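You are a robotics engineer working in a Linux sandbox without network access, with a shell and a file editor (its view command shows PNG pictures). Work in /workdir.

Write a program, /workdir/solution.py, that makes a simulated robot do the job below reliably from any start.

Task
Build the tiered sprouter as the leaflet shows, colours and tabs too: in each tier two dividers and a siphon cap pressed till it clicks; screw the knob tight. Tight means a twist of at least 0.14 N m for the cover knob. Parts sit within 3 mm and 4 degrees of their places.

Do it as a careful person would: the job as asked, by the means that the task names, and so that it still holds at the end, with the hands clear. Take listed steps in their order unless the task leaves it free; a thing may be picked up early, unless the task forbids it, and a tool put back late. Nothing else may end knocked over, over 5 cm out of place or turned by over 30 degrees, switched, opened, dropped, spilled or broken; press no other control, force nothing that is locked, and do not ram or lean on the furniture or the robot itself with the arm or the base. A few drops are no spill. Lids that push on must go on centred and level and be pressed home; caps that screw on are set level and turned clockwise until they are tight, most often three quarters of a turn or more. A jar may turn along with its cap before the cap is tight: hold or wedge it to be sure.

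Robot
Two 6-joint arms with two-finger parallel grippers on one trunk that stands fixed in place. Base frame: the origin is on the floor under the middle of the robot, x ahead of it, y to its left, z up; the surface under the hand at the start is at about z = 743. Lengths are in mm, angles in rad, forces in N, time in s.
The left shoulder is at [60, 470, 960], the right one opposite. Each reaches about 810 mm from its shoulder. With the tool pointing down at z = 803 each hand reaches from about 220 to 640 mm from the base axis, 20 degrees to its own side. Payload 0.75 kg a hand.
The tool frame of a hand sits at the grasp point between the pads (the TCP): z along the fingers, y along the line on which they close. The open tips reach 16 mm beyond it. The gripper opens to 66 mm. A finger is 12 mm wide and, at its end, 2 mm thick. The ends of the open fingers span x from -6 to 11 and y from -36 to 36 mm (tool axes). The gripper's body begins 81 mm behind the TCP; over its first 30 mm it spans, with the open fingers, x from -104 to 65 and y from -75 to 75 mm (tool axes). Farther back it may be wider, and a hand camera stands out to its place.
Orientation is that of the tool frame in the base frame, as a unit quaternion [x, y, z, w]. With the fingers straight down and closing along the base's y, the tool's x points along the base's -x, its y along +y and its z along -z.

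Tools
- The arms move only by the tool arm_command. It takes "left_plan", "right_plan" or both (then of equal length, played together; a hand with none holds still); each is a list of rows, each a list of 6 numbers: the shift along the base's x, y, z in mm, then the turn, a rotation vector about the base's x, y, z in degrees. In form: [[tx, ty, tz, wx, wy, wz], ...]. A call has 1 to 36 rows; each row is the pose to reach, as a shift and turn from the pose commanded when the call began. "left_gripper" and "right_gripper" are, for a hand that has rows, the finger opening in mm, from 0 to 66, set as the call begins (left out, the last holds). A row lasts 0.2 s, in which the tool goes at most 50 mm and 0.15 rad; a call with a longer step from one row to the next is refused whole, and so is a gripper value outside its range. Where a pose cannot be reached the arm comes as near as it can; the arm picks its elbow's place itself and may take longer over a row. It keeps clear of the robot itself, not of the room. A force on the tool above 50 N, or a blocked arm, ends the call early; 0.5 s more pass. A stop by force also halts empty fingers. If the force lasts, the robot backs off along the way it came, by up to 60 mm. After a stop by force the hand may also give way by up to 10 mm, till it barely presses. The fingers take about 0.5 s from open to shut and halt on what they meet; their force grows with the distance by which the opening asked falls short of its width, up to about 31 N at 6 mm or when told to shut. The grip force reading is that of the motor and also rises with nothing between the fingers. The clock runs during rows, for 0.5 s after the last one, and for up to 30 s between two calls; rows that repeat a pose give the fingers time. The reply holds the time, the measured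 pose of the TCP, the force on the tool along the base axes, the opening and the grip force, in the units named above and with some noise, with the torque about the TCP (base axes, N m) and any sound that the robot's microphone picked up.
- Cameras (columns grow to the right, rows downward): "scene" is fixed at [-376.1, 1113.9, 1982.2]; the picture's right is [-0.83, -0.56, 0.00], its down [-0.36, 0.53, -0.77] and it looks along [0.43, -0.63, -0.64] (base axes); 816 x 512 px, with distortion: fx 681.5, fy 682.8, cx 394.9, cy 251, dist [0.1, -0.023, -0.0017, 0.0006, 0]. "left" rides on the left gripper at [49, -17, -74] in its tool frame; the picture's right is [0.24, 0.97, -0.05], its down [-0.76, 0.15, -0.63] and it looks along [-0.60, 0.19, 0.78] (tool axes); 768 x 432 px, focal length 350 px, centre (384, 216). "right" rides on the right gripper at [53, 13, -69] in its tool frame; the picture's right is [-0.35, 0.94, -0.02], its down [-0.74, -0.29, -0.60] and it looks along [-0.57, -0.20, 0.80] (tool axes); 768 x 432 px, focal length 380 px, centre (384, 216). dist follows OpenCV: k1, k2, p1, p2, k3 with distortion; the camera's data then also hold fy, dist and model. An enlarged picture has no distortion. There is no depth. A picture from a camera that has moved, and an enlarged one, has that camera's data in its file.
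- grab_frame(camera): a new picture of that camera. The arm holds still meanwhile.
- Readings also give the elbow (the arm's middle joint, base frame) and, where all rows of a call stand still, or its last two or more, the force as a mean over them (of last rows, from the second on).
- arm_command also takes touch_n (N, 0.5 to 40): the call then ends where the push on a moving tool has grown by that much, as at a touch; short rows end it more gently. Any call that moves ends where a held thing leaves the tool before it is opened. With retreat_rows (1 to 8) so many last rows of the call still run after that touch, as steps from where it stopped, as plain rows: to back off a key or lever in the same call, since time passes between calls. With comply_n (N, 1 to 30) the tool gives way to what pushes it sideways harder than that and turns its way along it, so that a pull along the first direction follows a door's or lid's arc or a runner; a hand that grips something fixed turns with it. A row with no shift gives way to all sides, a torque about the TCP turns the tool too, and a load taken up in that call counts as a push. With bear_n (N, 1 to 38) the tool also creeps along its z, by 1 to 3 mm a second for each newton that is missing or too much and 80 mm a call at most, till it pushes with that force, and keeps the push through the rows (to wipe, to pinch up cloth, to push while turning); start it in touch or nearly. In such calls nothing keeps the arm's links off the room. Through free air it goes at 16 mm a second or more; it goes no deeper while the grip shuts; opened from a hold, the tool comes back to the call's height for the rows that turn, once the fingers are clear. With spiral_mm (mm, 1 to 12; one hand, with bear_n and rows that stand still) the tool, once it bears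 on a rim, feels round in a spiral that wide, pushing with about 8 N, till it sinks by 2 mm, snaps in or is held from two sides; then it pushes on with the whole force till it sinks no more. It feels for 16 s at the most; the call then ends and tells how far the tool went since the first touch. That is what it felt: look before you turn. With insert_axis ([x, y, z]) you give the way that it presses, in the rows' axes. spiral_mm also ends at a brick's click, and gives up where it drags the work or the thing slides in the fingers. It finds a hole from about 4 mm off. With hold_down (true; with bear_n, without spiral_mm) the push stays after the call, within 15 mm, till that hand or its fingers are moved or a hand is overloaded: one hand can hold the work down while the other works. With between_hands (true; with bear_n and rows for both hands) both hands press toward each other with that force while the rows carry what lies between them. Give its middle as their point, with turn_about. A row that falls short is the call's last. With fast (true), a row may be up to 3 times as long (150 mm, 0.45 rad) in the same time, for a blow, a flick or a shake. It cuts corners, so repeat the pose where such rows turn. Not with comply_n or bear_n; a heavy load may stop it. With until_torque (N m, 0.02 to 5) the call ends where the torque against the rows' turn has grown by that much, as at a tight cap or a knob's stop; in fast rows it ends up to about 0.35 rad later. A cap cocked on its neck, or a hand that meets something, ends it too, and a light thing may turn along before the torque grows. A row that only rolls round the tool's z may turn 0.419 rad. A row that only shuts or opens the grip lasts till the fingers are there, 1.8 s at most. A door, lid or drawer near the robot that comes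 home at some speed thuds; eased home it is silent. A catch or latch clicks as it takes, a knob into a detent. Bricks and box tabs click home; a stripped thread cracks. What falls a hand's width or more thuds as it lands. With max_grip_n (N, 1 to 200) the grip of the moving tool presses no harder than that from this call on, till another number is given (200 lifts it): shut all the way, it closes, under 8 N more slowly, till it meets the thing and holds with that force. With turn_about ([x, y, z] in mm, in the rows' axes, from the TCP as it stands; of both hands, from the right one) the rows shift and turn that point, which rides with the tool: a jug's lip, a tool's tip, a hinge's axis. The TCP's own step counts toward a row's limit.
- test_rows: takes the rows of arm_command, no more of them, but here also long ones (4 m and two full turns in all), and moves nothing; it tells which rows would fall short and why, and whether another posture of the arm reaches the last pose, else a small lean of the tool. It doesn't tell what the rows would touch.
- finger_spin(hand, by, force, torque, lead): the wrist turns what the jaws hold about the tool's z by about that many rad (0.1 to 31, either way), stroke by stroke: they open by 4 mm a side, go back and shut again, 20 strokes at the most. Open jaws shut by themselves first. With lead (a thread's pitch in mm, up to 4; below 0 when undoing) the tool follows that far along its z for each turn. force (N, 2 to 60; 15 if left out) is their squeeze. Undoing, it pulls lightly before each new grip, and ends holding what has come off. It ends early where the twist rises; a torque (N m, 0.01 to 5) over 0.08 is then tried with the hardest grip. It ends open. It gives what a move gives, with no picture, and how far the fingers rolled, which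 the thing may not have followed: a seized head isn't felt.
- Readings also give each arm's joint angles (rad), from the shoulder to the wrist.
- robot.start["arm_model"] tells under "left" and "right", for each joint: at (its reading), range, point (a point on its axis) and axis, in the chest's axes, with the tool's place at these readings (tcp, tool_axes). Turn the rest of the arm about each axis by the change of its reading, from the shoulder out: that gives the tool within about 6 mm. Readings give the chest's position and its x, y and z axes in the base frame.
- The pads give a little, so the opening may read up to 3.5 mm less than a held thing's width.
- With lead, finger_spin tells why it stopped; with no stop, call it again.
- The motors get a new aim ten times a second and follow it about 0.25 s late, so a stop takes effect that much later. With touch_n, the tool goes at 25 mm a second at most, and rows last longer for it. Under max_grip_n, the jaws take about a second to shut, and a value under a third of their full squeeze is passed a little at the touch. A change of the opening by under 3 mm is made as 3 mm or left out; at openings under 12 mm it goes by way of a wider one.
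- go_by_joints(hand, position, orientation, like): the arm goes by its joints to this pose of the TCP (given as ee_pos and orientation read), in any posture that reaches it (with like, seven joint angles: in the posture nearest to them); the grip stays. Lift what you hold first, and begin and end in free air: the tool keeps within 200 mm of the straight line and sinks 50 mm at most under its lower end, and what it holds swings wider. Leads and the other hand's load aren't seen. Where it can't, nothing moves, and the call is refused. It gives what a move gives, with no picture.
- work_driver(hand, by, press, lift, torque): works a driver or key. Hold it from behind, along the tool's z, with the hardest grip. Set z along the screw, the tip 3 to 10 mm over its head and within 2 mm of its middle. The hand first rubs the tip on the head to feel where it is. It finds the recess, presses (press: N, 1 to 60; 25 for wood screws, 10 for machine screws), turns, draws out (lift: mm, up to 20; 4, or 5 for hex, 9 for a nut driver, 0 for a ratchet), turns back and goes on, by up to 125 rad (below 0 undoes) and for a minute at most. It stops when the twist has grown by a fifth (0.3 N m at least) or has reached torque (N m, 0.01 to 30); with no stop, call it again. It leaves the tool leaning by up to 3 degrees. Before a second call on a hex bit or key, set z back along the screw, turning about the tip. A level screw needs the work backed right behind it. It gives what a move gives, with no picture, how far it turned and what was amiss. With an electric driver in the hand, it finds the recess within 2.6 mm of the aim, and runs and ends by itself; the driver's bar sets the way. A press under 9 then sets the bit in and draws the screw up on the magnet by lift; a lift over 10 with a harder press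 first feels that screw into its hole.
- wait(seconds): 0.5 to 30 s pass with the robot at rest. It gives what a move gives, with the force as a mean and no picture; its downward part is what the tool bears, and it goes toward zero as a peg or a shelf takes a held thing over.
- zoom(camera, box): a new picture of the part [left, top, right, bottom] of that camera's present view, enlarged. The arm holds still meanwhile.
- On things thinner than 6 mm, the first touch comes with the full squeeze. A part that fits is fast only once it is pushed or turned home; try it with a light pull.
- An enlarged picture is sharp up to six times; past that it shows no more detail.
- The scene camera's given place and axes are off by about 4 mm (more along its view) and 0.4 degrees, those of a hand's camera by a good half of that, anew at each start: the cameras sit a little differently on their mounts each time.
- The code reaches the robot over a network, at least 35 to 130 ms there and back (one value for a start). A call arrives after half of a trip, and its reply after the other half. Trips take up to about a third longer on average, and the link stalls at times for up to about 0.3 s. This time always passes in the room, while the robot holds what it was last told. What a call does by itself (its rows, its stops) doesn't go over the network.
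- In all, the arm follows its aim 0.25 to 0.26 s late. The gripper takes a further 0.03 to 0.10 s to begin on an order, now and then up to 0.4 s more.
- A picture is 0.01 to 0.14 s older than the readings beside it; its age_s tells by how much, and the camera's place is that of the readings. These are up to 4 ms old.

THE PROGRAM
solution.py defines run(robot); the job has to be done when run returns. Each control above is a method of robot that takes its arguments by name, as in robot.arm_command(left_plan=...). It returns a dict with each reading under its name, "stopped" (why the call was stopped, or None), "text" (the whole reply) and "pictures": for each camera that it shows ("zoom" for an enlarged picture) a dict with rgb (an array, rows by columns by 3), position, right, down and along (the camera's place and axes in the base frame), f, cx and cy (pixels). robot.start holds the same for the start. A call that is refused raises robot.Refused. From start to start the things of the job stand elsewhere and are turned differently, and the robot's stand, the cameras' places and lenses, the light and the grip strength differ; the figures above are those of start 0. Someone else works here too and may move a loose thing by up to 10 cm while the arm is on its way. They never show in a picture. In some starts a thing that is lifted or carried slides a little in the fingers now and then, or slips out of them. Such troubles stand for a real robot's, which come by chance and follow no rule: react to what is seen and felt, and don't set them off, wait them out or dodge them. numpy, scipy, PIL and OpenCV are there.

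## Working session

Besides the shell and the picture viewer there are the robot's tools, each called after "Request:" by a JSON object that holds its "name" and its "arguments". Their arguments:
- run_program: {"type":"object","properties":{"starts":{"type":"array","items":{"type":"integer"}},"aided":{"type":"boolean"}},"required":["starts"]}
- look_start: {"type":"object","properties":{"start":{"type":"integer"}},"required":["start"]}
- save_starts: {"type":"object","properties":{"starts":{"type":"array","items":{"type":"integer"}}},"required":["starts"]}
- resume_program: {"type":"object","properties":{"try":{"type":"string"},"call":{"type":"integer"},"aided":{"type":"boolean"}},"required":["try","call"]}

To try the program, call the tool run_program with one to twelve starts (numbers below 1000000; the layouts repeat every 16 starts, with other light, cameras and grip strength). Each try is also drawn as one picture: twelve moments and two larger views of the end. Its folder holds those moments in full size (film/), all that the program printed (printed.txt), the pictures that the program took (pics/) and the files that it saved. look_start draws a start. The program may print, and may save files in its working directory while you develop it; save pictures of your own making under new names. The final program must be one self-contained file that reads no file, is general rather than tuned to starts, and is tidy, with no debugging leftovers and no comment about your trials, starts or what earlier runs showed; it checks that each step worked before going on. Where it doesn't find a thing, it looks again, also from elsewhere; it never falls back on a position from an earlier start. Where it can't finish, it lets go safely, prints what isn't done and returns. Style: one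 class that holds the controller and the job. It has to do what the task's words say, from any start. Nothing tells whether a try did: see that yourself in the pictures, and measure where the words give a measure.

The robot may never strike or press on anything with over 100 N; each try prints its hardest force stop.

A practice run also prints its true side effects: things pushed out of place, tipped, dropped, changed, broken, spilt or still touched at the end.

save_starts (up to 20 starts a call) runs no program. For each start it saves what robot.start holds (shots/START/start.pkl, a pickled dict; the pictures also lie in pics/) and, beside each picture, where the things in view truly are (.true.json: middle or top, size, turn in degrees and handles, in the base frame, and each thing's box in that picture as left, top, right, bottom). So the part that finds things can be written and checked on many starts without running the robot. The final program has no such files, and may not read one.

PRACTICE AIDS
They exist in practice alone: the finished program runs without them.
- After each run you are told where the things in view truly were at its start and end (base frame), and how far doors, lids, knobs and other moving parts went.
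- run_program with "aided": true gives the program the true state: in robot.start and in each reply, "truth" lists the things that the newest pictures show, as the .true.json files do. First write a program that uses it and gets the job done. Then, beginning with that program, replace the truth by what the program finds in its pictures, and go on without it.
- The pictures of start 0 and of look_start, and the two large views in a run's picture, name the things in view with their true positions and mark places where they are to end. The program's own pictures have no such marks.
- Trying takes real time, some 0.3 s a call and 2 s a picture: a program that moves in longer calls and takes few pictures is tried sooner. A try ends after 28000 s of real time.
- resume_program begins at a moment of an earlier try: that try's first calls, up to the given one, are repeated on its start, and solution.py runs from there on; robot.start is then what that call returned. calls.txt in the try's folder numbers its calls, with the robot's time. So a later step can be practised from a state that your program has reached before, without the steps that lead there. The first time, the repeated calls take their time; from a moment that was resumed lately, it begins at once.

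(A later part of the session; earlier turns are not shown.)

```bash
cd /workdir; cat dev/p1.py
```

```text
"""Builds the tiered sprouter.

Wire models of the parts are fitted to the hand cameras' pictures. One Kalman filter holds the parts' poses, their
common size and the errors of both arms and cameras. One hand sets each part in while the other one watches from the
side. Lengths are in mm, angles in rad; poses are 4 x 4 matrices, and a part's origin is the middle of its underside.
"""
from contextlib import suppress
from types import SimpleNamespace as Record

import cv2
import numpy as np
from numpy import pi, radians
from numpy.linalg import inv, norm
from scipy.spatial import ConvexHull
from scipy.spatial.transform import Rotation

X, Y, Z = 0, 1, 2


# ---------------------------------------------------------------- geometry

def turn(axis, angle):
    """Rotations about a coordinate axis, one for each angle."""
    pose = np.zeros(np.shape(angle) + (4, 4))
    i, j = (axis + 1) % 3, (axis + 2) % 3
    pose[..., axis, axis] = pose[..., 3, 3] = 1
    pose[..., i, i] = pose[..., j, j] = np.cos(angle)
    pose[..., j, i] = np.sin(angle)
    pose[..., i, j] = -pose[..., j, i]
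    return pose


def shift(x=0., y=0., z=0.):
    """Translations, one for each set of coordinates."""
    pose = np.zeros(np.broadcast(x, y, z).shape + (4, 4)) + np.eye(4)
    pose[..., X, 3], pose[..., Y, 3], pose[..., Z, 3] = x, y, z
    return pose


def rigid(axes, position):
    u, _, vt = np.linalg.svd(axes)
    pose = shift(*position)
    pose[:3, :3] = u @ vt
    return pose


def product(*factors):
    """All products of one pose from each factor."""
    poses = np.eye(4)[None]
    for factor in factors:
        poses = (poses[:, None] @ np.reshape(factor, (-1, 4, 4))).reshape(-1, 4, 4)
    return poses


def nudged(pose, change):
    """The pose shifted by change[:3] and turned about its own origin by change[3:]."""
    moved = pose.copy()
    moved[:3, 3] += change[:3]
    moved[:3, :3] = cv2.Rodrigues(np.array(change[3:], float))[0] @ pose[:3, :3]
    return moved


def change_between(start, end):
    return np.r_[end[:3, 3] - start[:3, 3], Rotation.from_matrix(end[:3, :3] @ start[:3, :3].T).as_rotvec()]


def apply(pose, points):
    points = np.asarray(points, float)
    offset = pose[..., None, :3, 3] if points.ndim > 1 else pose[..., :3, 3]
    return points @ np.swapaxes(pose[..., :3, :3], -1, -2) + offset


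def unit(vectors):
    return vectors / np.maximum(norm(vectors, axis=-1, keepdims=True), 1e-9)


def ramp(value, zero, one):
    return np.clip((value - zero) / (one - zero), 0, 1)


def around(count):
    return np.arange(count) * 2 * pi / count


def lean(pose):
    """Angle between a pose's z axis and the upward direction."""
    return np.arccos(np.clip(pose[..., Z, Z], -1, 1))


def twists(axes, points):
    """Columns (velocity at the room's origin, spin) of unit turns about the given axes through the given points."""
    return np.vstack([np.cross(points, axes).T, axes.T])


def at_point(columns, point):
    """The same twists as columns (velocity at the point, spin)."""
    return np.vstack([columns[:3] + np.cross(columns[3:].T, point).T, columns[3:]])


# ---------------------------------------------------------------- arms

SHOULDERS = {'left': np.array([60., 470., 960.]), 'right': np.array([60., -470., 960.])}
SENSES = {'left': np.array([-1, 1, 1, -1, 1, -1]), 'right': np.ones(6)}
UPPER_ARM, FOREARM, HAND = np.hypot(300, 59.55), 300., 199.7
CROOK = np.arctan2(59.55, 300)
STRETCH = 598.
JOINT_AXES = (Z, Y, Y, X, Y, X)
LOWEST_JOINTS = np.array([-2., -1.6, .2, -1.7, .3, -2.95])
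HIGHEST_JOINTS = np.array([2., 1.19, 3.05, 1.7, 2.13, 2.95])
STIFFNESS = 1e3 * np.array([140, 190, 235, 65, 115, 10])
OPEN = 66.
TIP = np.array([3.4, 0., 16.])
DOWN = turn(Y, pi)
BULK = np.array([[0, y, -94, 22] for y in (-60, -30, 0, 30, 60)] + [[0, 0, -135, 36], [0, 0, -190, 42], [-78, 0, -130, 36]])


def links(shoulder, joints):
    """Frames of the six joints and, last, of the tool."""
    q = np.moveaxis(joints, -1, 0)
    frames = [shift(*shoulder) @ turn(Z, q[0])]
    for step in (turn(Y, q[1] + CROOK), shift(z=UPPER_ARM) @ turn(Y, q[2] - CROOK - pi / 2),
                 shift(FOREARM) @ turn(X, q[3]), turn(Y, q[4]), turn(X, q[5]), turn(Y, pi / 2) @ shift(z=HAND)):
        frames.append(frames[-1] @ step)
    return frames


def joint_twists(frames):
    return twists(np.array([frame[:3, axis] for frame, axis in zip(frames, JOINT_AXES)]),
                  np.array([frame[:3, 3] for frame in frames[:6]]))


def tool_slopes(frames):
    """How each joint shifts and turns the tool."""
    return at_point(joint_twists(frames), frames[-1][:3, 3])


def levers(frames):
    """How far the hand's weight hangs out from each joint, as a share of the most."""
    hand = apply(frames[-1], (0, 0, -140))
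    arms = [frame[..., X, axis] * (frame[..., Y, 3] - hand[..., Y]) - frame[..., Y, axis] * (frame[..., X, 3] - hand[..., X])
            for frame, axis in zip(frames, JOINT_AXES)]
    return np.stack(arms, -1) / (600, 600, 300, 60, 60, 60)


def resting_lags(shoulder, joints):
    """Where each joint comes to rest against its command, having moved up and having moved down."""
    load = levers(links(shoulder, joints))
    return (1e-3 * ((-2.5, -8, -1.5, -2.5, -3.5, -3) + load * (0, 15, 0, 0, 0, 0)),
            1e-3 * ((2.5, 4, 8, 2.5, 4.5, 3) + load * (0, 48, 8, 0, 0, 0)))


def joints_for(shoulder, pose):
    """Joint angles for tool poses (as near as the arm's length allows), and the stretch that the poses ask for."""
    wrist = pose[..., :3, 3] - HAND * pose[..., :3, Z] - shoulder
    stretch = norm(wrist, axis=-1)
    span = np.clip(stretch, 20, STRETCH + 4)
    waist = np.arctan2(wrist[..., Y], wrist[..., X])
    slope = np.arctan2(norm(wrist[..., :2], axis=-1), wrist[..., Z])
    slope -= np.arccos((UPPER_ARM ** 2 + span ** 2 - FOREARM ** 2) / (2 * UPPER_ARM * span))
    bend = np.arccos((span ** 2 - UPPER_ARM ** 2 - FOREARM ** 2) / (2 * UPPER_ARM * FOREARM))
    rest = turn(Y, pi / 2 - slope - bend) @ turn(Z, -waist) @ pose @ turn(Y, -pi / 2)
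    return np.stack([waist, slope - CROOK, bend + CROOK, np.arctan2(rest[..., 1, 0], -rest[..., 2, 0]),
                     np.arccos(np.clip(rest[..., 0, 0], -1, 1)), np.arctan2(rest[..., 0, 1], rest[..., 0, 2])],
                    -1), stretch


def finger_section(depth, side):
    """Corners of a finger's cross-section at some depth from its tip, with the pad at y = 0."""
    wide = min(depth, 56)
    return [[x, side * y, TIP[Z] - depth] for x in (-1.6 - .4 * wide, 8.5 + .28 * wide)
            for y in (.08 * depth, 2.1 + .44 * wide)]


def hand_spheres(opening, camera):
    """Middles (in the tool frame) and radii of spheres that cover the fingers, the gripper's body and its cameras."""
    spheres = [*BULK, [*apply(camera, (0, 0, -9)), 15]]
    for side in (-1, 1):
        for depth in (0, 4, 8, 13, 19, 26, 34, 44, 56, 70):
            corners = np.array(finger_section(depth, side)) + (0, side * opening / 2, 0)
            spheres += [[*point, 0] for point in (*corners, (corners[1] + corners[3]) / 2)]
    return np.array(spheres)


# ---------------------------------------------------------------- the parts, at their nominal size

def rounded(half_x, half_y, radius, z, x=0.):
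    """Outline of a rectangle with round corners, anticlockwise from above."""
    return np.array([[x + sx * (half_x - radius) + radius * np.cos(a), sy * (half_y - radius) + radius * np.sin(a), z]
                     for k, (sx, sy) in enumerate([(1, 1), (-1, 1), (-1, -1), (1, -1)])
                     for a in np.linspace(0, pi / 2, 5) + k * pi / 2])


def circle(radius, z, x=0., count=40):
    return np.c_[x + radius * np.cos(around(count)), radius * np.sin(around(count)), np.full(count, z)]


def lathe(*profile, x=0., count=40):
    return np.vstack([circle(radius, z, x, count) for radius, z in profile])


def slab(half_x, half_y, radius, low, high, bevel, x=0.):
    """Corner points of a block with round corners and bevelled edges."""
    steps = [(bevel * (1 - np.cos(a)), bevel * (1 - np.sin(a))) for a in radians([0, 30, 60, 90])]
    return np.vstack([rounded(half_x - inset, half_y - inset, max(radius - inset, .01), z, x)
                      for inset, rise in steps for z in (low + rise, high - rise)])


def block(xs, ys, zs):
    return np.array([[x, y, z] for x in xs for y in ys for z in zs], float)


def tray(half_x, half_y, wall, low, floor, high):
    """Floor and four walls as blocks."""
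    xs, ys = (3.5 - half_x, half_x - 3.5), (3.5 - half_y, half_y - 3.5)
    return ([block((1.8 - half_x, half_x - 1.8), (1.8 - half_y, half_y - 1.8), (low, floor))]
            + [block(xs, (side * half_y, side * (half_y - wall)), (low, high)) for side in (-1, 1)]
            + [block((side * half_x, side * (half_x - wall)), ys, (low, high)) for side in (-1, 1)])


def outline(points, tone=None, sure=True):
    """The silhouette of a convex body. Edges that are not sure may be missing in a good picture."""
    return Record(points=points, closed=True, convex=True, tone=tone, sure=sure)


def border(points, tone=None, sure=True, closed=True):
    """A line on a surface, with the tone (the part's own if left out) on its left-hand side."""
    return Record(points=np.array(points, float), closed=closed, convex=False, tone=tone, sure=sure)


def shape(name, edges, solids, margin=-.5, ridges=None, play=(1.5, .3, 2, .025, .04, .01), **traits):
    """A model: edges to look for, and convex solids that hide things (grown by the margin) and stand in the way.

    The play tells how far the thing may sit shifted and turned in a fresh grip.
    """
    faces = [np.unique(ConvexHull(points).equations.round(5), axis=0) for points in solids]
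    corners = np.vstack(solids)
    return Record(name=name, edges=edges, solids=solids, margin=margin, ridges=ridges, corners=corners, play=np.array(play),
                  planes=np.vstack(faces), hull=np.unique(ConvexHull(corners).equations.round(5), axis=0),
                  starts=np.cumsum([0] + [len(planes) for planes in faces[:-1]]), height=corners[:, Z].max(),
                  radius=norm(corners - (0, 0, corners[:, Z].max() / 2), axis=1).max(), **traits)


def pinches(places, tilts):
    """Poses of the fingertips with their lowest point at the places, closing along their y and tilted about it."""
    tilts = radians(tilts)
    return product(places, shift(z=5 * abs(np.sin(tilts))) @ turn(Y, tilts), DOWN)


def finger(side):
    line = np.array([[15.5, 17.1, -19], [8.2, 2.2, 16.2], [8.7, 0, 16], [-1.5, 0, 16], [-13.8, 3.3, -19]]) * (1, side, 1)
    body = np.vstack([finger_section(depth, side) for depth in (0, 56, 75)])
    return shape(f'finger {side}', [border(line[::side], closed=False)], [body], margin=1.5)


def gripper_body(camera):
    spheres = [sphere for sphere in hand_spheres(0, camera) if sphere[3]]
    return shape('gripper', [], [sphere[:3] + block(*[(-sphere[3], sphere[3])] * 3) for sphere in spheres])


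BOTH_WAYS = turn(Z, [0, pi])
UPRIGHT = np.eye(4)
TILTS = (-32, -24, -16, -8, 0, 8, 16, 24, 32)
STEM_X, SLOT_X = 50.1, 24.
LABEL = block(np.linspace(-23, 23, 9), (-59.6,), np.linspace(11, 29, 5))
BESIDE_LABEL = block((-46, -40, -34, 34, 40, 46), (-58,), np.linspace(11, 29, 5))
NOTCHES = block((-11,), np.linspace(-36, 36, 7), (4,))
LYING = shift(-12, 0, 2) @ turn(Y, pi / 2)
TAB = block(np.linspace(80, 90, 4), np.linspace(-16, 16, 8), (35.5,))

BASE = shape(
    'base',
    [border(rounded(77.6, 57.6, 5.6, 41.6)), border(rounded(72.9, 52.9, 3, 41.6)[::-1], sure=False),
     outline(np.vstack([slab(77.3, 57.3, 6, 0, 20, 6), slab(78, 58, 6, 20, 42, 1.5)]), sure=False)],
    tray(78, 58, 5, 4, 5, 42) + [block((-72, 72), (-52, 52), (0, 4))], ridges=tray(78, 58, 5, 42, 42, 42)[1:],
    stances=[UPRIGHT], twins=BOTH_WAYS, cell=2.5, yaws=around(90)[:45], gates=(), across=5.5, gape=26.,
    grips=pinches(product(BOTH_WAYS, [shift(0, 55.3, 19), shift(75.3, 0, 19) @ turn(Z, pi / 2)], BOTH_WAYS), TILTS))
TIER = shape(
    'tier',
    [outline(slab(75, 55, 6, 7.2, 40, 1)), outline(slab(71.3, 51.3, 4, 0, 7.4, 1)),
     outline(slab(9.8, 19.8, 1.5, 31, 35, 1.5, 83), sure=False), border(circle(2, 22, STEM_X)[::-1], sure=False),
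     border(rounded(74.8, 54.8, 5.8, 39.6), 'light', False), border(rounded(72.7, 52.7, 3.7, 39.6)[::-1], 'light', False)],
    tray(75, 55, 2.4, 6, 8, 40) + [block((-71, 71), (-51, 51), (0, 8)), block((74, 93), (-20, 20), (31, 35))],
    stances=[UPRIGHT], twins=UPRIGHT[None], cell=3., yaws=around(72), gates=(6,), stirs=(3, 5), across=2.4,
    gape=22.,
    grips=pinches(product([shift(0, 53.8, 19), shift(0, -53.8, 19), shift(-73.8, 0, 19) @ turn(Z, pi / 2)], BOTH_WAYS),
                  TILTS))
COVER = shape(
    'cover',
    [outline(slab(75, 55, 6, 6, 10, .3)), border(rounded(74.9, 54.9, 6, 10), 'light'),
     border(rounded(75, 55, 6, 6), 'crease', False), outline(slab(71.3, 51.3, 4, 0, 7, .5), sure=False)]
    + [border(rounded(1, 30, .01, 10, x)[::-1], sure=False) for x in (-56, -48, -40, 40, 48, 56)],
    [np.vstack([rounded(75, 55, 6, z) for z in (6, 10)]), block((-70, 70), (-50, 50), (0, 8)),
     lathe((11, 9), (11, 21), count=12), lathe((3.2, 20), (3.2, 31), count=8)],
    ridges=tray(75, 55, 5, 10, 10, 10)[1:],
    stances=[UPRIGHT], twins=BOTH_WAYS, cell=2.5, yaws=around(90)[:45], gates=(6,), stirs=(3, 5), across=22.,
    gape=42., grips=pinches(turn(Z, around(16)) @ shift(z=11.5), TILTS[1:-1]))
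DIVIDER = shape(
    'divider',
    [border(rounded(2, 51.3, .01, 24)), outline(block((-2, 2), (-51.3, 51.3), (0, 24)), sure=False)],
    [block((-2, 2), (-51.3, 51.3), (0, 24))], ridges=[block((-2, 2), (-51.3, 51.3), (24,))],
    stances=[UPRIGHT], twins=BOTH_WAYS, cell=1.4, yaws=around(180)[:90], gates=(32, 18), stirs=(3, 4.5), across=4.,
    gape=17., play=(1.5, .2, 2, .01, .04, .006),
    grips=pinches(product(shift(0, (-16, 0, 16), 14), turn(Z, [-pi / 2, pi / 2])), TILTS))
FALLEN = shape(
    'fallen divider',
    [outline(block((-12, 12), (-51.3, 51.3), (0, 4)), sure=False), border(rounded(12, 51.3, .01, 4))],
    [block((-12, 12), (-51.3, 51.3), (0, 4))],
    stances=[shift(z=9), shift(z=9) @ turn(Y, .7), shift(z=9) @ turn(Y, -.7), shift(z=41)], twins=UPRIGHT[None], cell=2.,
    yaws=around(120)[:60], across=24., gape=36.,
    grips=pinches(product(shift(0, (-44, -35, -26, 26, 35, 44), .5), turn(Z, [-pi / 2, pi / 2])), (-8, 0, 8)))
CAP = shape(
    'cap',
    [outline(lathe((8, 0), (8, 17), (5, 20)), 'redder'), border(circle(4.3, 0), 'light'),
     border(circle(5, 20), 'crease'), border(circle(8, 17), 'crease')],
    [lathe((8, 0), (8, 17), (5, 20), count=12)],
    stances=[UPRIGHT, shift(-10, 0, 8) @ turn(Y, pi / 2), shift(z=20) @ DOWN], twins=None, cell=.8, yaws=around(24),
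    gates=(12,), stirs=(3, 5, 7), across=16., gape=30., grips=pinches(turn(Z, around(16)) @ shift(z=10), TILTS))
KNOB = shape(
    'knob',
    [outline(lathe((15, 4.7), (15, 15.8), (14.6, 17.4), (13.4, 18.6), (11.8, 19)))],
    [lathe((15, 4.7), (15, 17), (13, 19), count=12), lathe((9, 0), (9, 5), count=8)],
    stances=[UPRIGHT, shift(-10, 0, 15) @ turn(Y, pi / 2), shift(z=19) @ DOWN], twins=None, cell=1., yaws=around(24),
    gates=(10,), stirs=(), across=30., gape=48.,
    grips=pinches(turn(Z, around(16)) @ shift(z=6), TILTS) @ shift(TIP[X]))
FINGERS = {side: finger(side) for side in (-1, 1)}


def gap_to(model, points, filled=True):
    """How far points in the model's frame lie outside it (a lower bound; below zero inside), its hollows filled or not."""
    planes, starts = (model.hull, [0]) if filled else (model.planes, model.starts)
    return np.maximum.reduceat(points @ planes[:, :3].T + planes[:, 3], starts, axis=-1).min(-1)


def hidden_by(model, points, eye):
    """Which points the model's solids hide from the eye (or from an eye each); all in the model's frame."""
    normals, offsets = model.planes[:, :3], model.planes[:, 3] - model.margin
    near, far = points @ normals.T + offsets, eye @ normals.T + offsets
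    crossing = near / (near - far + 1e-12)
    enters = np.maximum.reduceat(np.where(near > 0, np.where(far > 0, 2, crossing), 0), model.starts, axis=1)
    leaves = np.minimum.reduceat(np.where((near <= 0) & (far > 0), crossing, 1), model.starts, axis=1)
    return (enters < leaves).any(1)


# ---------------------------------------------------------------- pictures

HUES = {'green': (105, 22, .3), 'yellow': (46, 12, .52), 'orange': (22, 11, .52), 'red': (-3, 15, .5),
        'dark green': (115, 50, .14), 'greenish': (108, 63, .14)}


def tone_measures(rgb, tone):
    """For each pixel: how surely it has the tone (0 to 1), and a value that drops where the tone ends."""
    hue, saturation, value = np.moveaxis(cv2.cvtColor(np.ascontiguousarray(rgb, 'f4'), cv2.COLOR_RGB2HSV), -1, 0)
    if tone in ('white', 'grey'):
        return ramp(saturation, .42, .26) * ramp(value, 25, 50), .6 * np.log(value + 20) - saturation
    if tone in ('light', 'crease'):
        return np.ones_like(value), np.log(value + 10)
    if tone in ('redder', 'ruddy'):
        redness = np.log((rgb[..., 0] + 4) / (rgb[..., 1] + 4))
        return ramp(redness + .4 * (tone == 'ruddy'), .25, .5), .7 * redness
    if tone in ('black', 'dark'):
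        return ramp(value / (1 if tone == 'black' else 2), 75, 50), -np.log(value + 10)
    middle, width, least = HUES[tone]
    off = abs((hue - middle + 180) % 360 - 180)
    level = saturation * value / (value + 10) * ramp(off, width + 14, width - 6)
    if tone == 'greenish':
        level += np.log(rgb + 4) @ (-.8, .8, -.3)
    return ramp(off, width + 3, width - 3) * ramp(saturation, least - .08, least + .08) * ramp(value, 12, 30), level


def colour_gains(pictures):
    """Gains for red, green and blue that make the nearly grey parts of the pictures grey."""
    colours = np.vstack([np.asarray(rgb, 'f4')[::6, ::6].reshape(-1, 3) for rgb in pictures])
    colours, gains = colours[(colours.min(1) > 50) & (colours.max(1) < 240)], np.ones(3, 'f4')
    for _ in range(3):
        greys = colours[(colours * gains).min(1) > .8 * (colours * gains).max(1)]
        if len(greys) > 200:
            gains = np.median(greys.mean(1, keepdims=True) / greys, 0)
    return gains


def project(view, points):
    """Pixels and camera coordinates of points in the room."""
    local = apply(inv(view.pose), points)
    return view.centre + view.f * local[..., :2] / np.maximum(local[..., 2:], 1), local


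def in_picture(view, pixels, margin=3):
    return ((pixels > margin) & (pixels < np.array(view.size) - 1 - margin)).all(-1)


def colours_at(view, points):
    return cv2.remap(view.rgb, project(view, points)[0][None].astype('f4'), None, cv2.INTER_LINEAR)[0]


def toned(view, points, tone):
    """How surely the view shows the tone at each of the points in the room."""
    return tone_measures(colours_at(view, points)[None], tone)[0][0]


def edge_points(model, eye, focal, spacing):
    """Points along the model's edges, so many pixels apart as seen from the eye: places, directions, edge numbers."""
    segments, numbers = [], []
    for number, edge in enumerate(model.edges):
        points = edge.points
        if edge.convex:
            ahead = unit(np.clip(eye, points.min(0), points.max(0)) - eye)
            right = unit(np.cross(ahead, (.3, .5, .81)))
            local = (points - eye) @ np.array([right, np.cross(ahead, right), ahead]).T
            flat = 1000 * local[:, :2] / np.maximum(local[:, 2:], .1)
            points = points[cv2.convexHull(flat.astype('f4'), clockwise=True, returnPoints=False)[:, 0]]
        pairs = np.stack([points, np.roll(points, -1, 0)], 1)[:None if edge.closed else -1]
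        segments.append(pairs)
        numbers += [number] * len(pairs)
    first, last = np.moveaxis(np.vstack(segments) - eye, 1, 0)
    lengths = norm(unit(first) - unit(last), axis=1) * focal + 1e-9
    ends = np.cumsum(lengths)
    along = np.arange(spacing / 2, ends[-1], np.clip(ends[-1] / 120, 1.5, spacing))
    i = np.searchsorted(ends, along)
    share = 1 - (ends[i] - along) / lengths[i]
    near, far = share * norm(first[i], axis=1), (1 - share) * norm(last[i], axis=1)
    steps = last[i] - first[i]
    return eye + first[i] + steps * (near / (near + far))[:, None], unit(steps), np.array(numbers)[i]


def edge_evidence(rgb, pixels, normals, tones, reach):
    """Along each outward normal, pixel by pixel: how much it looks like the end of the tone, and where exactly."""
    steps = np.arange(-reach - 6, reach + 7)
    profile = 0
    for aside in (-1.6, 0, 1.6):
        grid = (pixels + aside * normals[:, ::-1] * (1, -1))[:, None] + normals[:, None] * steps[:, None]
        profile += cv2.remap(rgb, grid.astype('f4'), None, cv2.INTER_LINEAR, borderMode=cv2.BORDER_REPLICATE) / 3

    def at(values, offset):
        return values[:, 6 + offset:7 + offset + 2 * reach]

    slope = 2 * norm(np.gradient(profile, axis=1), axis=2)
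    before, here, after = at(slope, -1), at(slope, 0), at(slope, 1)
    places = steps[6:-6] + np.clip((before - after) / (2 * np.minimum(before + after - 2 * here, -1e-3)), -.5, .5)
    sure, level = np.zeros((2,) + slope.shape)
    for tone in set(tones):
        sure[tones == tone], level[tones == tone] = tone_measures(profile[tones == tone], tone)
    drop = sum(weight * (at(level, -k) - at(level, k)) for k, weight in enumerate((.25, .25, .2, .1, .1, .1), 1))
    drop = np.where(np.isin(tones, ('crease', 'grey'))[:, None], abs(drop), drop)
    drop = np.clip(drop / np.clip(.8 * drop.max(1, keepdims=True), .12, .45), 0, 1)
    peaks = (here >= before) & (here > after)
    return peaks * here ** 2 / (here ** 2 + 50) * np.maximum(at(sure, -4), at(sure, -2)) * drop ** 2, places


def best_slide(evidence, normals, reach):
    """The shift in the picture that brings most points of an outline onto edges."""
    width = 2 * (reach // 10) + 3
    spread = cv2.blur(cv2.dilate(evidence.astype('f4'), np.ones((1, width))), (width, 1))
    slides = np.mgrid[-reach:reach + 1:2, -reach:reach + 1:2].reshape(2, -1).T
    slides = slides[norm(slides, axis=1) <= reach]
    votes = spread[np.arange(len(normals)), np.rint(slides @ normals.T).astype(int) + reach].sum(1)
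    return slides[np.argmax(votes * (1 - .2 * (slides ** 2).sum(1) / reach ** 2))]


def support(weights, normals):
    """The share of an outline that was found, weighing the direction in which least of it was found."""
    if len(weights) < 8:
        return 0.
    facing = (normals @ np.array([np.cos(around(16)[:8]), np.sin(around(16)[:8])])) ** 4
    return (weights.mean() + ((weights @ facing + weights.mean()) / (facing.sum(0) + 1)).min()) / 2


def fill_hull(image, points, value):
    hull = cv2.convexHull(np.rint(np.clip(points, -4000, 4000) * 8).astype('i4'))
    cv2.fillConvexPoly(image, hull, value, shift=3)


def from_above(view, image, low, high, cell, z):
    """The image as it would lie on the level z between two corners (x, y): rows run along x, columns along y."""
    x, y = np.meshgrid(np.arange(low[X], high[X], cell), np.arange(low[Y], high[Y], cell), indexing='ij')
    pixels = project(view, np.dstack([x, y, np.full_like(x, z)]))[0]
    return cv2.remap(image.astype('f4'), np.clip(pixels, -9, 9999).astype('f4'), None, cv2.INTER_LINEAR)
```

```bash
cd /workdir; cat dev/p2.py
```

```text
MAP_LOW, MAP_HIGH, MAP_CELL = np.array([160., -600.]), np.array([800., 620.]), 4.
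CELLS = np.dstack(np.meshgrid(*map(np.arange, MAP_LOW, MAP_HIGH, [MAP_CELL] * 2), indexing='ij'))
TABLE, BOARD = 1, 2
FORECOURT = block((0, 430), (-700, 700), (0,))[:, :2]
MIDDLE_PLACES = [(400, 220), (400, -240), (420, 10), (540, 220), (540, -220), (310, 250), (310, -270), (330, -10),
                 (580, -10)]
LEFT_PLACES = [(340, 390), (560, 370), (230, 430), (680, 300), (470, 520), (300, 170), (450, 330)]
RIGHT_PLACES = [(430, -410), (560, -390), (320, -450), (450, -540), (450, -300)]
WANDER = np.array([1.2, 1.2, 1.2, .005, .005, .005])
FEELERS = np.array([(0, 0), (0, 0), (0, 1), (0, -1), (1, 0), (-1, 0), (0, 0), (1.2, 1.2), (-1.2, -1.2), (1.2, -1.2),
                    (-1.2, 1.2)])
SPREADS = (1, 1.4, 2, 1, 1.4)
ROLL, TIGHT = 2.65, .14
SKID = np.array([1, 1, 0, 0, 0, .01])
SLIDE = np.array([.4, .03, .4, .002, .015, .002])


class Builder:
    """Finds the parts, plans the moves and builds the sprouter."""

    def __init__(self, robot):
        self.robot = robot
        self.state, self.covariance = np.zeros(0), np.zeros((0, 0))
        self.unknowns([.05])
        self.table = self.node(None, shift(z=743), (0, 0, 9, 0, 0, 0))
        self.board = self.node(self.table, shift(z=8.2), (0, 0, .5, 0, 0, 0))
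        self.left, self.right = self.arms = [self.new_arm(name) for name in SHOULDERS]
        self.base = self.part('base', BASE, 'white')
        self.tiers = [self.part(f'{colour} tier', TIER, colour) for colour in ('green', 'yellow', 'orange')]
        self.cover = self.part('cover', COVER, 'white')
        self.dividers = [self.part(f'divider {n}', DIVIDER, 'white') for n in range(1, 7)]
        self.caps = [self.part(f'siphon cap {n}', CAP, 'red') for n in range(1, 4)]
        self.knob = self.part('knob', KNOB, 'greenish')
        self.fallen = self.part('fallen divider', FALLEN, 'white')
        self.large = [*self.tiers, self.cover, self.base]
        self.parts = [*self.large, *self.dividers, *self.caps, self.knob]
        self.ground_votes = np.zeros((3, *CELLS.shape[:2]))
        self.area = block((420, 430), (-200, 200), (0,))[:, :2]
        self.reply, self.doubt, self.album, self.sounds = robot.start, 1., [], ''
        self.read(robot.start)

    # ------------------------------------------------------------ what is known

    def unknowns(self, deviations):
        """Adds entries to the filter's state and returns their indices."""
        at = np.arange(len(deviations)) + len(self.state)
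        self.state = np.pad(self.state, (0, len(at)))
        self.covariance = np.pad(self.covariance, (0, len(at)))
        self.covariance[at, at] = np.square(deviations)
        return at

    def node(self, parent, home, deviations=(0,) * 6, name=None, **traits):
        """A frame that rides on its parent: at its home, but for six entries of the state."""
        at = self.unknowns(deviations)
        return Record(name=name or f'frame {at[0]}', parent=parent, home=home, at=at, **traits)

    def part(self, name, model, tone):
        return self.node(self.table, np.eye(4), name=name, model=model, tone=tone, sized=True, known=False,
                         checked=False, votes=0., disturbed=False, doubted=False, fitted=False, missed=0, fumbles=0)

    def new_arm(self, name):
        start, picture = self.robot.start, self.robot.start['pictures'][name]
        tool = rigid(Rotation.from_quat(start[f'{name}_orientation']).as_matrix(), start[f'{name}_ee_pos'])
        mount = inv(tool) @ rigid(np.transpose([picture[k] for k in ('right', 'down', 'along')]), picture['position'])
        ray = unit(TIP - mount[:3, 3])
        side = unit(np.cross((0, 1, 0), ray))
        arm = self.node(None, np.eye(4), WANDER, name, shoulder=SHOULDERS[name], joints=None, aim=None, held=None,
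                        bound_for=[], parked=False, adrift=False,
                        bias=np.zeros((2, 6)), opening=OPEN, width=OPEN, force=np.zeros(3), f=picture['f'],
                        gains=colour_gains([picture['rgb']]),
                        gaze=rigid(np.transpose([side, np.cross(ray, side), ray]), mount[:3, 3]))
        arm.errors = self.unknowns([.015, .015, .02, .05, .05, .05] + [0, .01, .01, .005, .005, 0] + [8, 8, 8])
        arm.camera = self.node(arm, mount, (1.8, 1.8, 2.2, .003, .003, .003))
        arm.fingers = {side: self.node(arm, np.eye(4), (.3, .2, .3, 0, 0, 0), model=model, tone='black', sized=False)
                       for side, model in FINGERS.items()}
        arm.body = self.node(arm, np.eye(4), model=gripper_body(mount), sized=False)
        return arm

    def size(self, thing=None):
        """The parts' size against the nominal one."""
        return 1 + self.state[0] if thing is None or thing.sized else 1.

    def sized(self, poses):
        poses = np.array(poses)
        poses[..., :3, 3] *= self.size()
        return poses

    def frame(self, node):
        """A node's pose in the room, and the twist that each entry of the state gives it."""
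        outer, motion = np.eye(4), np.zeros((6, len(self.state)))
        if node.parent:
            outer, motion = self.frame(node.parent)
        elif node in self.arms:
            offsets, sag, stand = np.split(self.state[node.errors], [6, 12])
            frames = links(node.shoulder + stand, node.joints + offsets + sag * node.load)
            outer, columns = frames[-1], joint_twists(frames)
            motion[:, node.errors] = np.c_[columns, columns * node.load, np.eye(6, 3)]
        pose = outer @ nudged(node.home, self.state[node.at])
        motion[:3, node.at[:3]] = outer[:3, :3]
        motion[:, node.at[3:]] = twists(outer[:3, :3].T, pose[:3, 3])
        return pose, motion

    def pose(self, node):
        return self.frame(node)[0]

    def placing(self, thing, pose=None):
        """Takes the model's points into the room."""
        return (self.pose(thing) if pose is None else pose) @ np.diag([self.size(thing)] * 3 + [1])

    def middle(self, thing, pose=None):
        return apply(self.placing(thing, pose), (0, 0, thing.model.height / 2))

    def level(self, surface):
        return self.pose(surface)[Z, 3]

    def put(self, thing, parent, pose, deviations, pivot=None):
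        """From now on the thing rides on the parent, about at this pose."""
        thing.parent, thing.home, thing.known = parent, inv(self.pose(parent)) @ pose, True
        self.state[thing.at] = self.covariance[thing.at] = self.covariance[:, thing.at] = 0
        self.loosen(thing, deviations, pivot)

    def loosen(self, thing, deviations, pivot=None):
        """The thing may have shifted, and turned about the pivot or its middle, by so much (in its parent's axes)."""
        pivot = self.middle(thing) if pivot is None else pivot
        lever = (self.pose(thing)[:3, 3] - pivot) @ self.pose(thing.parent)[:3, :3]
        spread = np.eye(6)
        spread[:3, 3:] = np.cross(np.eye(3), lever).T
        spread *= deviations
        self.covariance[np.ix_(thing.at, thing.at)] += spread @ spread.T

    def anchor(self, thing, camera):
        """The thing's place on the ground was taken from the camera's, so it shares the errors of that."""
        (pose, own), (eye, motion) = self.frame(thing), self.frame(camera)
        slopes = at_point(own - motion, self.middle(thing))
        ray = pose[:3, 3] - eye[:3, 3]
        slopes = np.vstack([slopes[:2] - np.outer(ray[:2] / ray[Z], slopes[Z]), slopes[5]])
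        at, mixing = thing.at[[X, Y, 5]], np.eye(len(self.state))
        mixing[at] = 2 * mixing[at] - np.linalg.solve(slopes[:, at], slopes)
        self.covariance = mixing @ self.covariance @ mixing.T

    def remember(self, thing):
        return self.state.copy(), self.covariance.copy(), thing.parent, thing.home, getattr(thing, 'known', True)

    def recall(self, thing, memory):
        state, covariance, thing.parent, thing.home, thing.known = memory
        self.state, self.covariance = state.copy(), covariance.copy()

    def known(self, things=None):
        return [thing for thing in ([*self.parts, self.fallen] if things is None else things) if thing.known]

    # ------------------------------------------------------------ seeing

    def look(self, arm, things=(), margin=15.):
        """A picture of the arm's camera, enlarged round the things."""
        view = Record(arm=arm, reply=self.reply, pose=self.pose(arm.camera), f=arm.f, centre=np.array([384., 216.]),
                      size=(768, 432))
        box = None
        if things:
            pixels, local = project(view, np.vstack([apply(self.placing(t), t.model.corners) for t in things]))
            pad = margin * view.f / np.maximum(local[:, 2:], 30)
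            low, high = np.clip([(pixels - pad).min(0), (pixels + pad).max(0)], 0, view.size)
            half = view.centre * max(.2, *((high - low) / view.size))
            middle = np.clip((low + high) / 2, half, view.size - half)
            if half[0] < 350:
                box = np.rint([*(middle - half), *(middle + half)]).astype(int).tolist()
        reply = self.robot.zoom(camera=arm.name, box=box) if box else self.robot.grab_frame(camera=arm.name)
        picture = reply['pictures']['zoom' if box else arm.name]
        view.rgb = cv2.GaussianBlur(np.asarray(picture['rgb'], 'f4'), (0, 0), .7) * arm.gains
        view.f, view.size = picture['f'], view.rgb.shape[1::-1]
        view.centre = np.array([picture['cx'], picture['cy']]) - .5
        return view

    def occluders(self, view):
        fingers = [finger for arm in self.arms for finger in arm.fingers.values()]
        return [*self.known(), *fingers, self.other(view.arm).body]

    def in_sight(self, view, points, but=None):
        """Which points of the room lie in the picture with nothing known in front of them."""
        view.pose = self.pose(view.arm.camera)
        eye = view.pose[:3, 3]
        pixels, local = project(view, points)
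        seen = in_picture(view, pixels) & (local[:, Z] > 10)
        rays = unit(points - eye)
        for other in self.occluders(view):
            placing = self.placing(other)
            passing = norm(np.cross(rays[seen], placing[:3, 3] - eye), axis=1)
            if other is not but and (passing < 1.5 * other.model.radius).any():
                seen[seen] = ~hidden_by(other.model, apply(inv(placing), points[seen]), apply(inv(placing), eye))
        return seen

    def sight(self, view, thing):
        """The points of the thing's edges that the view should show."""
        placing, edges = self.placing(thing), thing.model.edges
        eye = apply(inv(placing), self.pose(view.arm.camera)[:3, 3])
        points, directions, numbers = edge_points(thing.model, eye, view.f, 6)
        seen = self.in_sight(view, apply(placing, points), None if thing.sized else thing)
        sure, convex = np.array([(edge.sure, edge.convex) for edge in edges])[numbers].T
        tones = np.array([edge.tone or thing.tone for edge in edges])[numbers]
        loose = thing.parent in (self.table, self.board)
        if thing.model is DIVIDER and not loose:
            sure = convex & ((abs(unit(eye)[X]) > .3) | (points[:, Z] > 20))
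        if thing.model is DIVIDER and thing.parent in self.arms:
            tones[convex] = 'grey'
        if thing.model in (CAP, KNOB) and not loose:
            tones[convex] = 'ruddy' if thing.model is CAP else 'dark'
        if thing.model is TIER and loose:
            facing = abs((np.cross(directions, (0, 0, 1)) * unit(eye - points)).sum(1))
            sure &= (facing > .45) | (points[:, Z] > TIER.height - 2)
        backed = hidden_by(thing.model, points, 2 * points - eye)
        useless = np.where(backed, convex, np.isin(tones, ('light', 'crease')))
        sure, seen = sure & ~useless, seen & ~useless
        pixels, onward = (project(view, apply(placing, p[seen]))[0] for p in (points, points + .1 * directions))
        return Record(view=view, thing=thing, points=points[seen], pixels=pixels, numbers=numbers[seen],
                      normals=unit(onward - pixels)[:, ::-1] * (-1, 1), sure=sure[seen], share=seen[sure].mean(),
                      tones=tones[seen])

    def slopes(self, sight):
        """How far the sight's points now lie along their normals, how that changes with the state, and px per mm."""
        view, size = sight.view, self.size(sight.thing)
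        (pose, own), (view.pose, camera) = self.frame(sight.thing), self.frame(view.arm.camera)
        places = apply(pose, sight.points * size)
        pixels, local = project(view, places)
        scale = view.f / np.maximum(local[:, Z], 1)
        pull = np.c_[sight.normals, -(sight.normals * (pixels - view.centre)).sum(1) / view.f]
        pull = pull * scale[:, None] @ view.pose[:3, :3].T
        slopes = np.c_[pull, np.cross(places, pull)] @ (own - camera)
        slopes[:, 0] = sight.thing.sized * (pull * (places - pose[:3, 3])).sum(1) / size
        return ((pixels - sight.pixels) * sight.normals).sum(1), slopes, scale

    def match(self, sight, most):
        """Notes the likeliest edges near each point of a sight, as far out as it may be wrong."""
        slopes = self.slopes(sight)[1][::4]
        doubt = np.sqrt(((slopes @ self.covariance) * slopes).sum(1).max())
        sight.reach = int(min(most, 3 * doubt + 7)) // 2 * 2
        evidence, places = edge_evidence(sight.view.rgb, sight.pixels, sight.normals, sight.tones, sight.reach)
        evidence[~sight.sure] *= most < 10
        sight.slide = sight.normals @ best_slide(evidence, sight.normals, sight.reach) if most > 20 else 0
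        best = np.argsort(-evidence, 1)[:, :5]
        sight.evidence, sight.places = np.take_along_axis(evidence, best, 1), np.take_along_axis(places, best, 1)

    def fit(self, thing, views, guess=0):
        """Updates the filter so that the thing's model lies on the views' edges, and tells how well it does."""
        prior, self.state = self.state, self.state + guess
        for most in (48, 16, 8, 4):
            sights = [sight for sight in (self.sight(view, thing) for view in views) if sight.sure.sum() > 7]
            if not sights:
                return Record(quality=0., score=0., share=0., surprise=0., sights=[])
            for sight in sights:
                self.match(sight, most)
            for step, narrowing in enumerate((3, 4, 5, 6.5)):
                normal, pull = 0, 0
                for sight in sights:
                    moved, slopes, scale = self.slopes(sight)
                    blur = np.hypot(max(sight.reach / narrowing, .9), .12 * scale)
                    misses = sight.places - moved[:, None]
                    offsets = misses - np.reshape(sight.slide, (-1, 1)) * (step == 0)
                    odds = sight.evidence * np.exp(-.5 * (offsets / blur[:, None]) ** 2)
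                    total = odds.sum(1)
                    sight.weights = 1.12 * total / (total + .12)
                    variance = self.doubt ** 2 + blur ** 2 / 2 + (.25 * scale) ** 2
                    trust = sight.weights * min(1, 70 / len(total)) / variance
                    normal = normal + slopes.T @ (slopes * trust[:, None])
                    pull = pull + slopes.T @ (trust * (odds * misses).sum(1) / (total + 1e-9))
                used = np.flatnonzero(np.diag(normal))
                square = np.ix_(used, used)
                gain = inv(np.eye(len(used)) + normal[square] @ self.covariance[square])
                force = gain @ (pull + normal @ (self.state - prior))[used]
                self.state = prior + self.covariance[:, used] @ force
        surprise = force @ self.covariance[square] @ force
        shrunk = self.covariance - self.covariance[:, used] @ gain @ normal[square] @ self.covariance[used]
        self.covariance = (shrunk + shrunk.T) / 2
        counts = np.array([min(sight.sure.sum(), 60) for sight in sights]) + 1e-9
        supports = [support(sight.weights[sight.sure], sight.normals[sight.sure]) for sight in sights]
        return Record(quality=np.average(supports, weights=counts), surprise=surprise, sights=sights,
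                      score=np.mean(np.concatenate([sight.weights for sight in sights])),
                      share=max(sight.share for sight in sights))

    def track(self, thing, views, slack=None, least=.6, guess=0):
        """Looks for the thing close to where it is thought to be. Nothing is learnt unless it is found."""
        memory = self.remember(thing)
        if slack is not None:
            self.loosen(thing, slack, apply(self.pose(thing.parent), TIP) if thing.parent in self.arms else None)
        result = self.fit(thing, views, guess)
        found = max(result.quality, result.score - .2) > least and result.surprise < 30
        if not found:
            self.recall(thing, memory)
        return found

    def track_held(self, thing, views, slack=1.):
        """Tracks a thing in the fingers, also if it has slid down or swung between them."""
        if self.track(thing, views, slack * SLIDE, .6):
            return True
        arm, memory, results = thing.parent, self.remember(thing), []
        tips = self.pose(arm) @ shift(*TIP)
        down = unit(-tips[Z, :3] * (1, 0, 1))
        slides = product(shift(*np.outer(down, (0, 6, 12, 18))), turn(Y, (0, -.2, .2)))
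        for pose in tips @ slides @ inv(tips) @ self.pose(thing):
            self.put(thing, arm, pose, 1.5 * thing.model.play, tips[:3, 3])
            result = self.fit(thing, views)
            results.append(((result.quality + result.score) / 2 - (result.surprise / 55) ** 2, self.remember(thing)))
            self.recall(thing, memory)
        quality, memory = max(results, key=lambda result: result[0])
        if quality > .5:
            self.recall(thing, memory)
        return quality > .5

    def relocate(self, thing, view, radius=70.):
        """Tracks a thing that the view may show farther from its place than a fit reaches."""
        stance = shift(z=(self.level(thing) - self.level(self.resting(thing)[0])) / self.size())
        for found in self.spot(view, thing, stance, self.middle(thing), radius)[:1]:
            (pose, own), camera = self.frame(thing), self.frame(view.arm.camera)[1]
            miss = min((change_between(pose, found @ twin) for twin in BOTH_WAYS), key=lambda miss: abs(miss[5]))
            slopes = at_point(own - camera, pose[:3, 3])
            spread = slopes @ self.covariance @ slopes.T + np.diag(np.square((3, 3, 6, .2, .2, .05)))
            return self.track(thing, [view], least=.72, guess=self.covariance @ slopes.T @ np.linalg.solve(spread, miss))
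        return None

    def resting(self, thing):
        """The surface on which a loose thing is expected, and by how much its height and its lean may differ."""
        if thing.model.twins is None:
            return self.board, 6., .25 if thing.model is KNOB else .05
        if thing is self.base:
            return self.table, .5, .002
        if thing is self.fallen:
            return self.board, 14., .25
        return (self.board, 7., .06) if thing.disturbed else (self.board, .5, .002)

    def try_poses(self, thing, view, poses, slack=4., least=.7, share=.45):
        """Fits a loose thing from each of the poses and keeps the best fit, if it is good. Returns the good fits."""
        memory, results = self.remember(thing), []
        surface, rise, tipped = self.resting(thing)
        for pose in poses:
            self.put(thing, surface, pose, (slack, slack, rise, tipped, tipped, min(slack / thing.model.radius, .25)))
            self.anchor(thing, view.arm.camera)
            result = self.fit(thing, [view])
            result.memory, result.pose = self.remember(thing), self.pose(thing)
            self.recall(thing, memory)
            if min(result.quality, result.score + .2) > least and result.surprise < 30 and result.share > share:
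                results.append(result)
        results.sort(key=lambda result: -result.score)
        if results:
            self.recall(thing, results[0].memory)
        return results

    def uncovered(self, view, but=None):
        """Mask of the pixels that show neither a finger nor a known thing."""
        view.pose = self.pose(view.arm.camera)
        mask = np.ones(view.size[::-1], 'u1')
        for thing in self.occluders(view):
            if thing is not but and not (but is self.fallen and thing.model is TIER):
                placing = self.placing(thing)
                for solid in thing.model.solids:
                    pixels, local = project(view, apply(placing, solid))
                    if local[:, Z].min() > 0 or thing.parent is view.arm:
                        fill_hull(mask, pixels, 0)
        return cv2.erode(mask, np.ones((5, 5)))

    def likeness(self, view, thing, free):
        """For each pixel: from 1 where it looks like the thing to -1 where it doesn't. White counts by contrast."""
        sure, level = tone_measures(view.rgb, thing.tone)
        width = int(14 * view.f / (view.pose[Z, 3] - self.level(self.board))) | 1
        if thing.model is DIVIDER:
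            sure = sure * ramp(cv2.morphologyEx(level, cv2.MORPH_TOPHAT, np.ones((width, width))), .08, .3)
        elif thing.tone == 'white':
            nearby, count = (cv2.blur(image.astype('f4'), (3 * width // 2,) * 2) for image in (level * free, free))
            sure = sure * ramp(level - nearby / (count + 1e-6), -.04, .04)
        return (2 * sure - 1) * free

    def spot(self, view, thing, stance, near=None, radius=150.):
        """Poses, best first, in which the thing would explain a patch of the view, resting in this stance."""
        model, cell, ground = thing.model, thing.model.cell, self.level(self.resting(thing)[0])
        likeness = self.likeness(view, thing, self.uncovered(view, thing))
        eye = view.pose[:3, 3]
        near, radius = (eye[:2], 1.5 * (eye[Z] - ground)) if near is None else (near[:2], radius)
        low, high = np.maximum(near - radius, MAP_LOW), np.minimum(near + radius, MAP_HIGH)
        if (high - low).min() < 20:
            return []
        yaws = model.yaws[:1] if model.twins is None and abs(stance[Z, Z]) > .9 else model.yaws
        turned = turn(Z, yaws) @ self.sized(stance)
        solids = [apply(self.placing(thing, turned), solid) for solid in model.ridges or model.solids]
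        z = ground + max(solid[..., Z].max() for solid in solids)
        half, tile = int((1.15 * model.radius + 1.3 * min(model.height, 30)) / cell), int(100 / cell)
        flat = from_above(view, cv2.blur(likeness, (2, 2)), low - half * cell, high + half * cell, cell, z)
        scores, which = np.zeros((2, len(flat) - 2 * half, flat.shape[1] - 2 * half))
        for i, j in np.mgrid[:len(scores):tile, :scores.shape[1]:tile].reshape(2, -1).T:
            patch = flat[i:i + tile + 2 * half, j:j + tile + 2 * half]
            place = np.array([*(low + cell * (np.array([i, j]) + np.array(patch.shape) / 2 - half)), ground])
            for k in range(len(yaws)):
                inside = np.zeros((2 * half + 1,) * 2, 'f4')
                for solid in solids:
                    rays = solid[k] + place - eye
                    shadow = (eye + rays * ((z - eye[Z]) / rays[:, 2:]) - place)[:, :2]
                    fill_hull(inside, shadow[:, ::-1] / cell + half, 1)
                if (patch > 0).sum() < .3 * inside.sum():
                    break
                rim = cv2.dilate(inside, np.ones((7, 7))) - inside
                score = cv2.matchTemplate(patch, .6 * inside / inside.sum() - .4 * rim / rim.sum(), cv2.TM_CCORR)
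                here = np.s_[i:i + tile, j:j + tile]
                which[here][score > scores[here]] = k
                scores[here] = np.maximum(score, scores[here])
        poses = []
        while scores.max() > .33 and len(poses) < 9:
            peak = np.unravel_index(scores.argmax(), scores.shape)
            k = int(which[peak])
            poses.append(shift(*(low + cell * np.array(peak)), ground) @ turned[k])
            footprint = np.vstack([solid[k] for solid in solids])[:, None] * 1.5 + circle(4, 0, count=6)
            fill_hull(scores, (footprint.reshape(-1, 3)[:, :2] / cell + peak)[:, ::-1], 0)
        return poses

    def discover(self, view, things, near=None, radius=150.):
        """Looks all over the view for those of the things that aren't known."""
        for kind in {(thing.model.name, thing.tone): thing for thing in things if not thing.known}.values():
            missing = [t for t in things if t.model is kind.model and t.tone == kind.tone and not t.known]
            poses = [pose for stance in kind.model.stances for pose in self.spot(view, kind, stance, near, radius)]
            failures = 0
            while missing and poses and failures < 3:
                close = [norm(self.middle(kind, pose) - self.middle(kind, poses[0])) < 12 for pose in poses]
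                rivals = [pose for pose, is_close in zip(poses, close) if is_close]
                poses = [pose for pose, is_close in zip(poses, close) if not is_close]
                if self.try_poses(missing[0], view, rivals, share=.6 if kind.tone == 'white' else .5):
                    missing.pop(0)
                else:
                    failures += 1

    def map_ground(self, view):
        """Notes where the view shows bare table, bare board or something else."""
        free = self.uncovered(view)
        z = self.level(self.table) + 4
        rgb = from_above(view, cv2.blur(view.rgb, (3, 3)), MAP_LOW, MAP_HIGH, MAP_CELL, z) + 1
        distance = norm(CELLS - view.pose[:2, 3], axis=2) / (view.pose[Z, 3] - z)
        seen = (from_above(view, free, MAP_LOW, MAP_HIGH, MAP_CELL, z) > .99) & (distance < 1.4)
        warmth = np.log(rgb[..., 0] / rgb[..., 2])
        inner = seen & (CELLS[..., X] > 340) & (self.beyond(CELLS) < 60)
        if inner.sum() < 500:
            return
        grey = np.median(rgb[inner & (warmth < np.percentile(warmth[inner], 5) + .12)], 0)
        warmth -= np.log(grey[0] / grey[2])
        light = rgb.sum(2) / grey.sum()
        kind = np.where((abs(warmth) < .16) & (light > .55) & (light < 1.5), TABLE,
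                        np.where((warmth > .2) & (warmth < .9) & (light > .8), BOARD, 0))
        for k, votes in enumerate(self.ground_votes):
            votes += (seen & (kind == k)) / (1 + distance ** 2)
```

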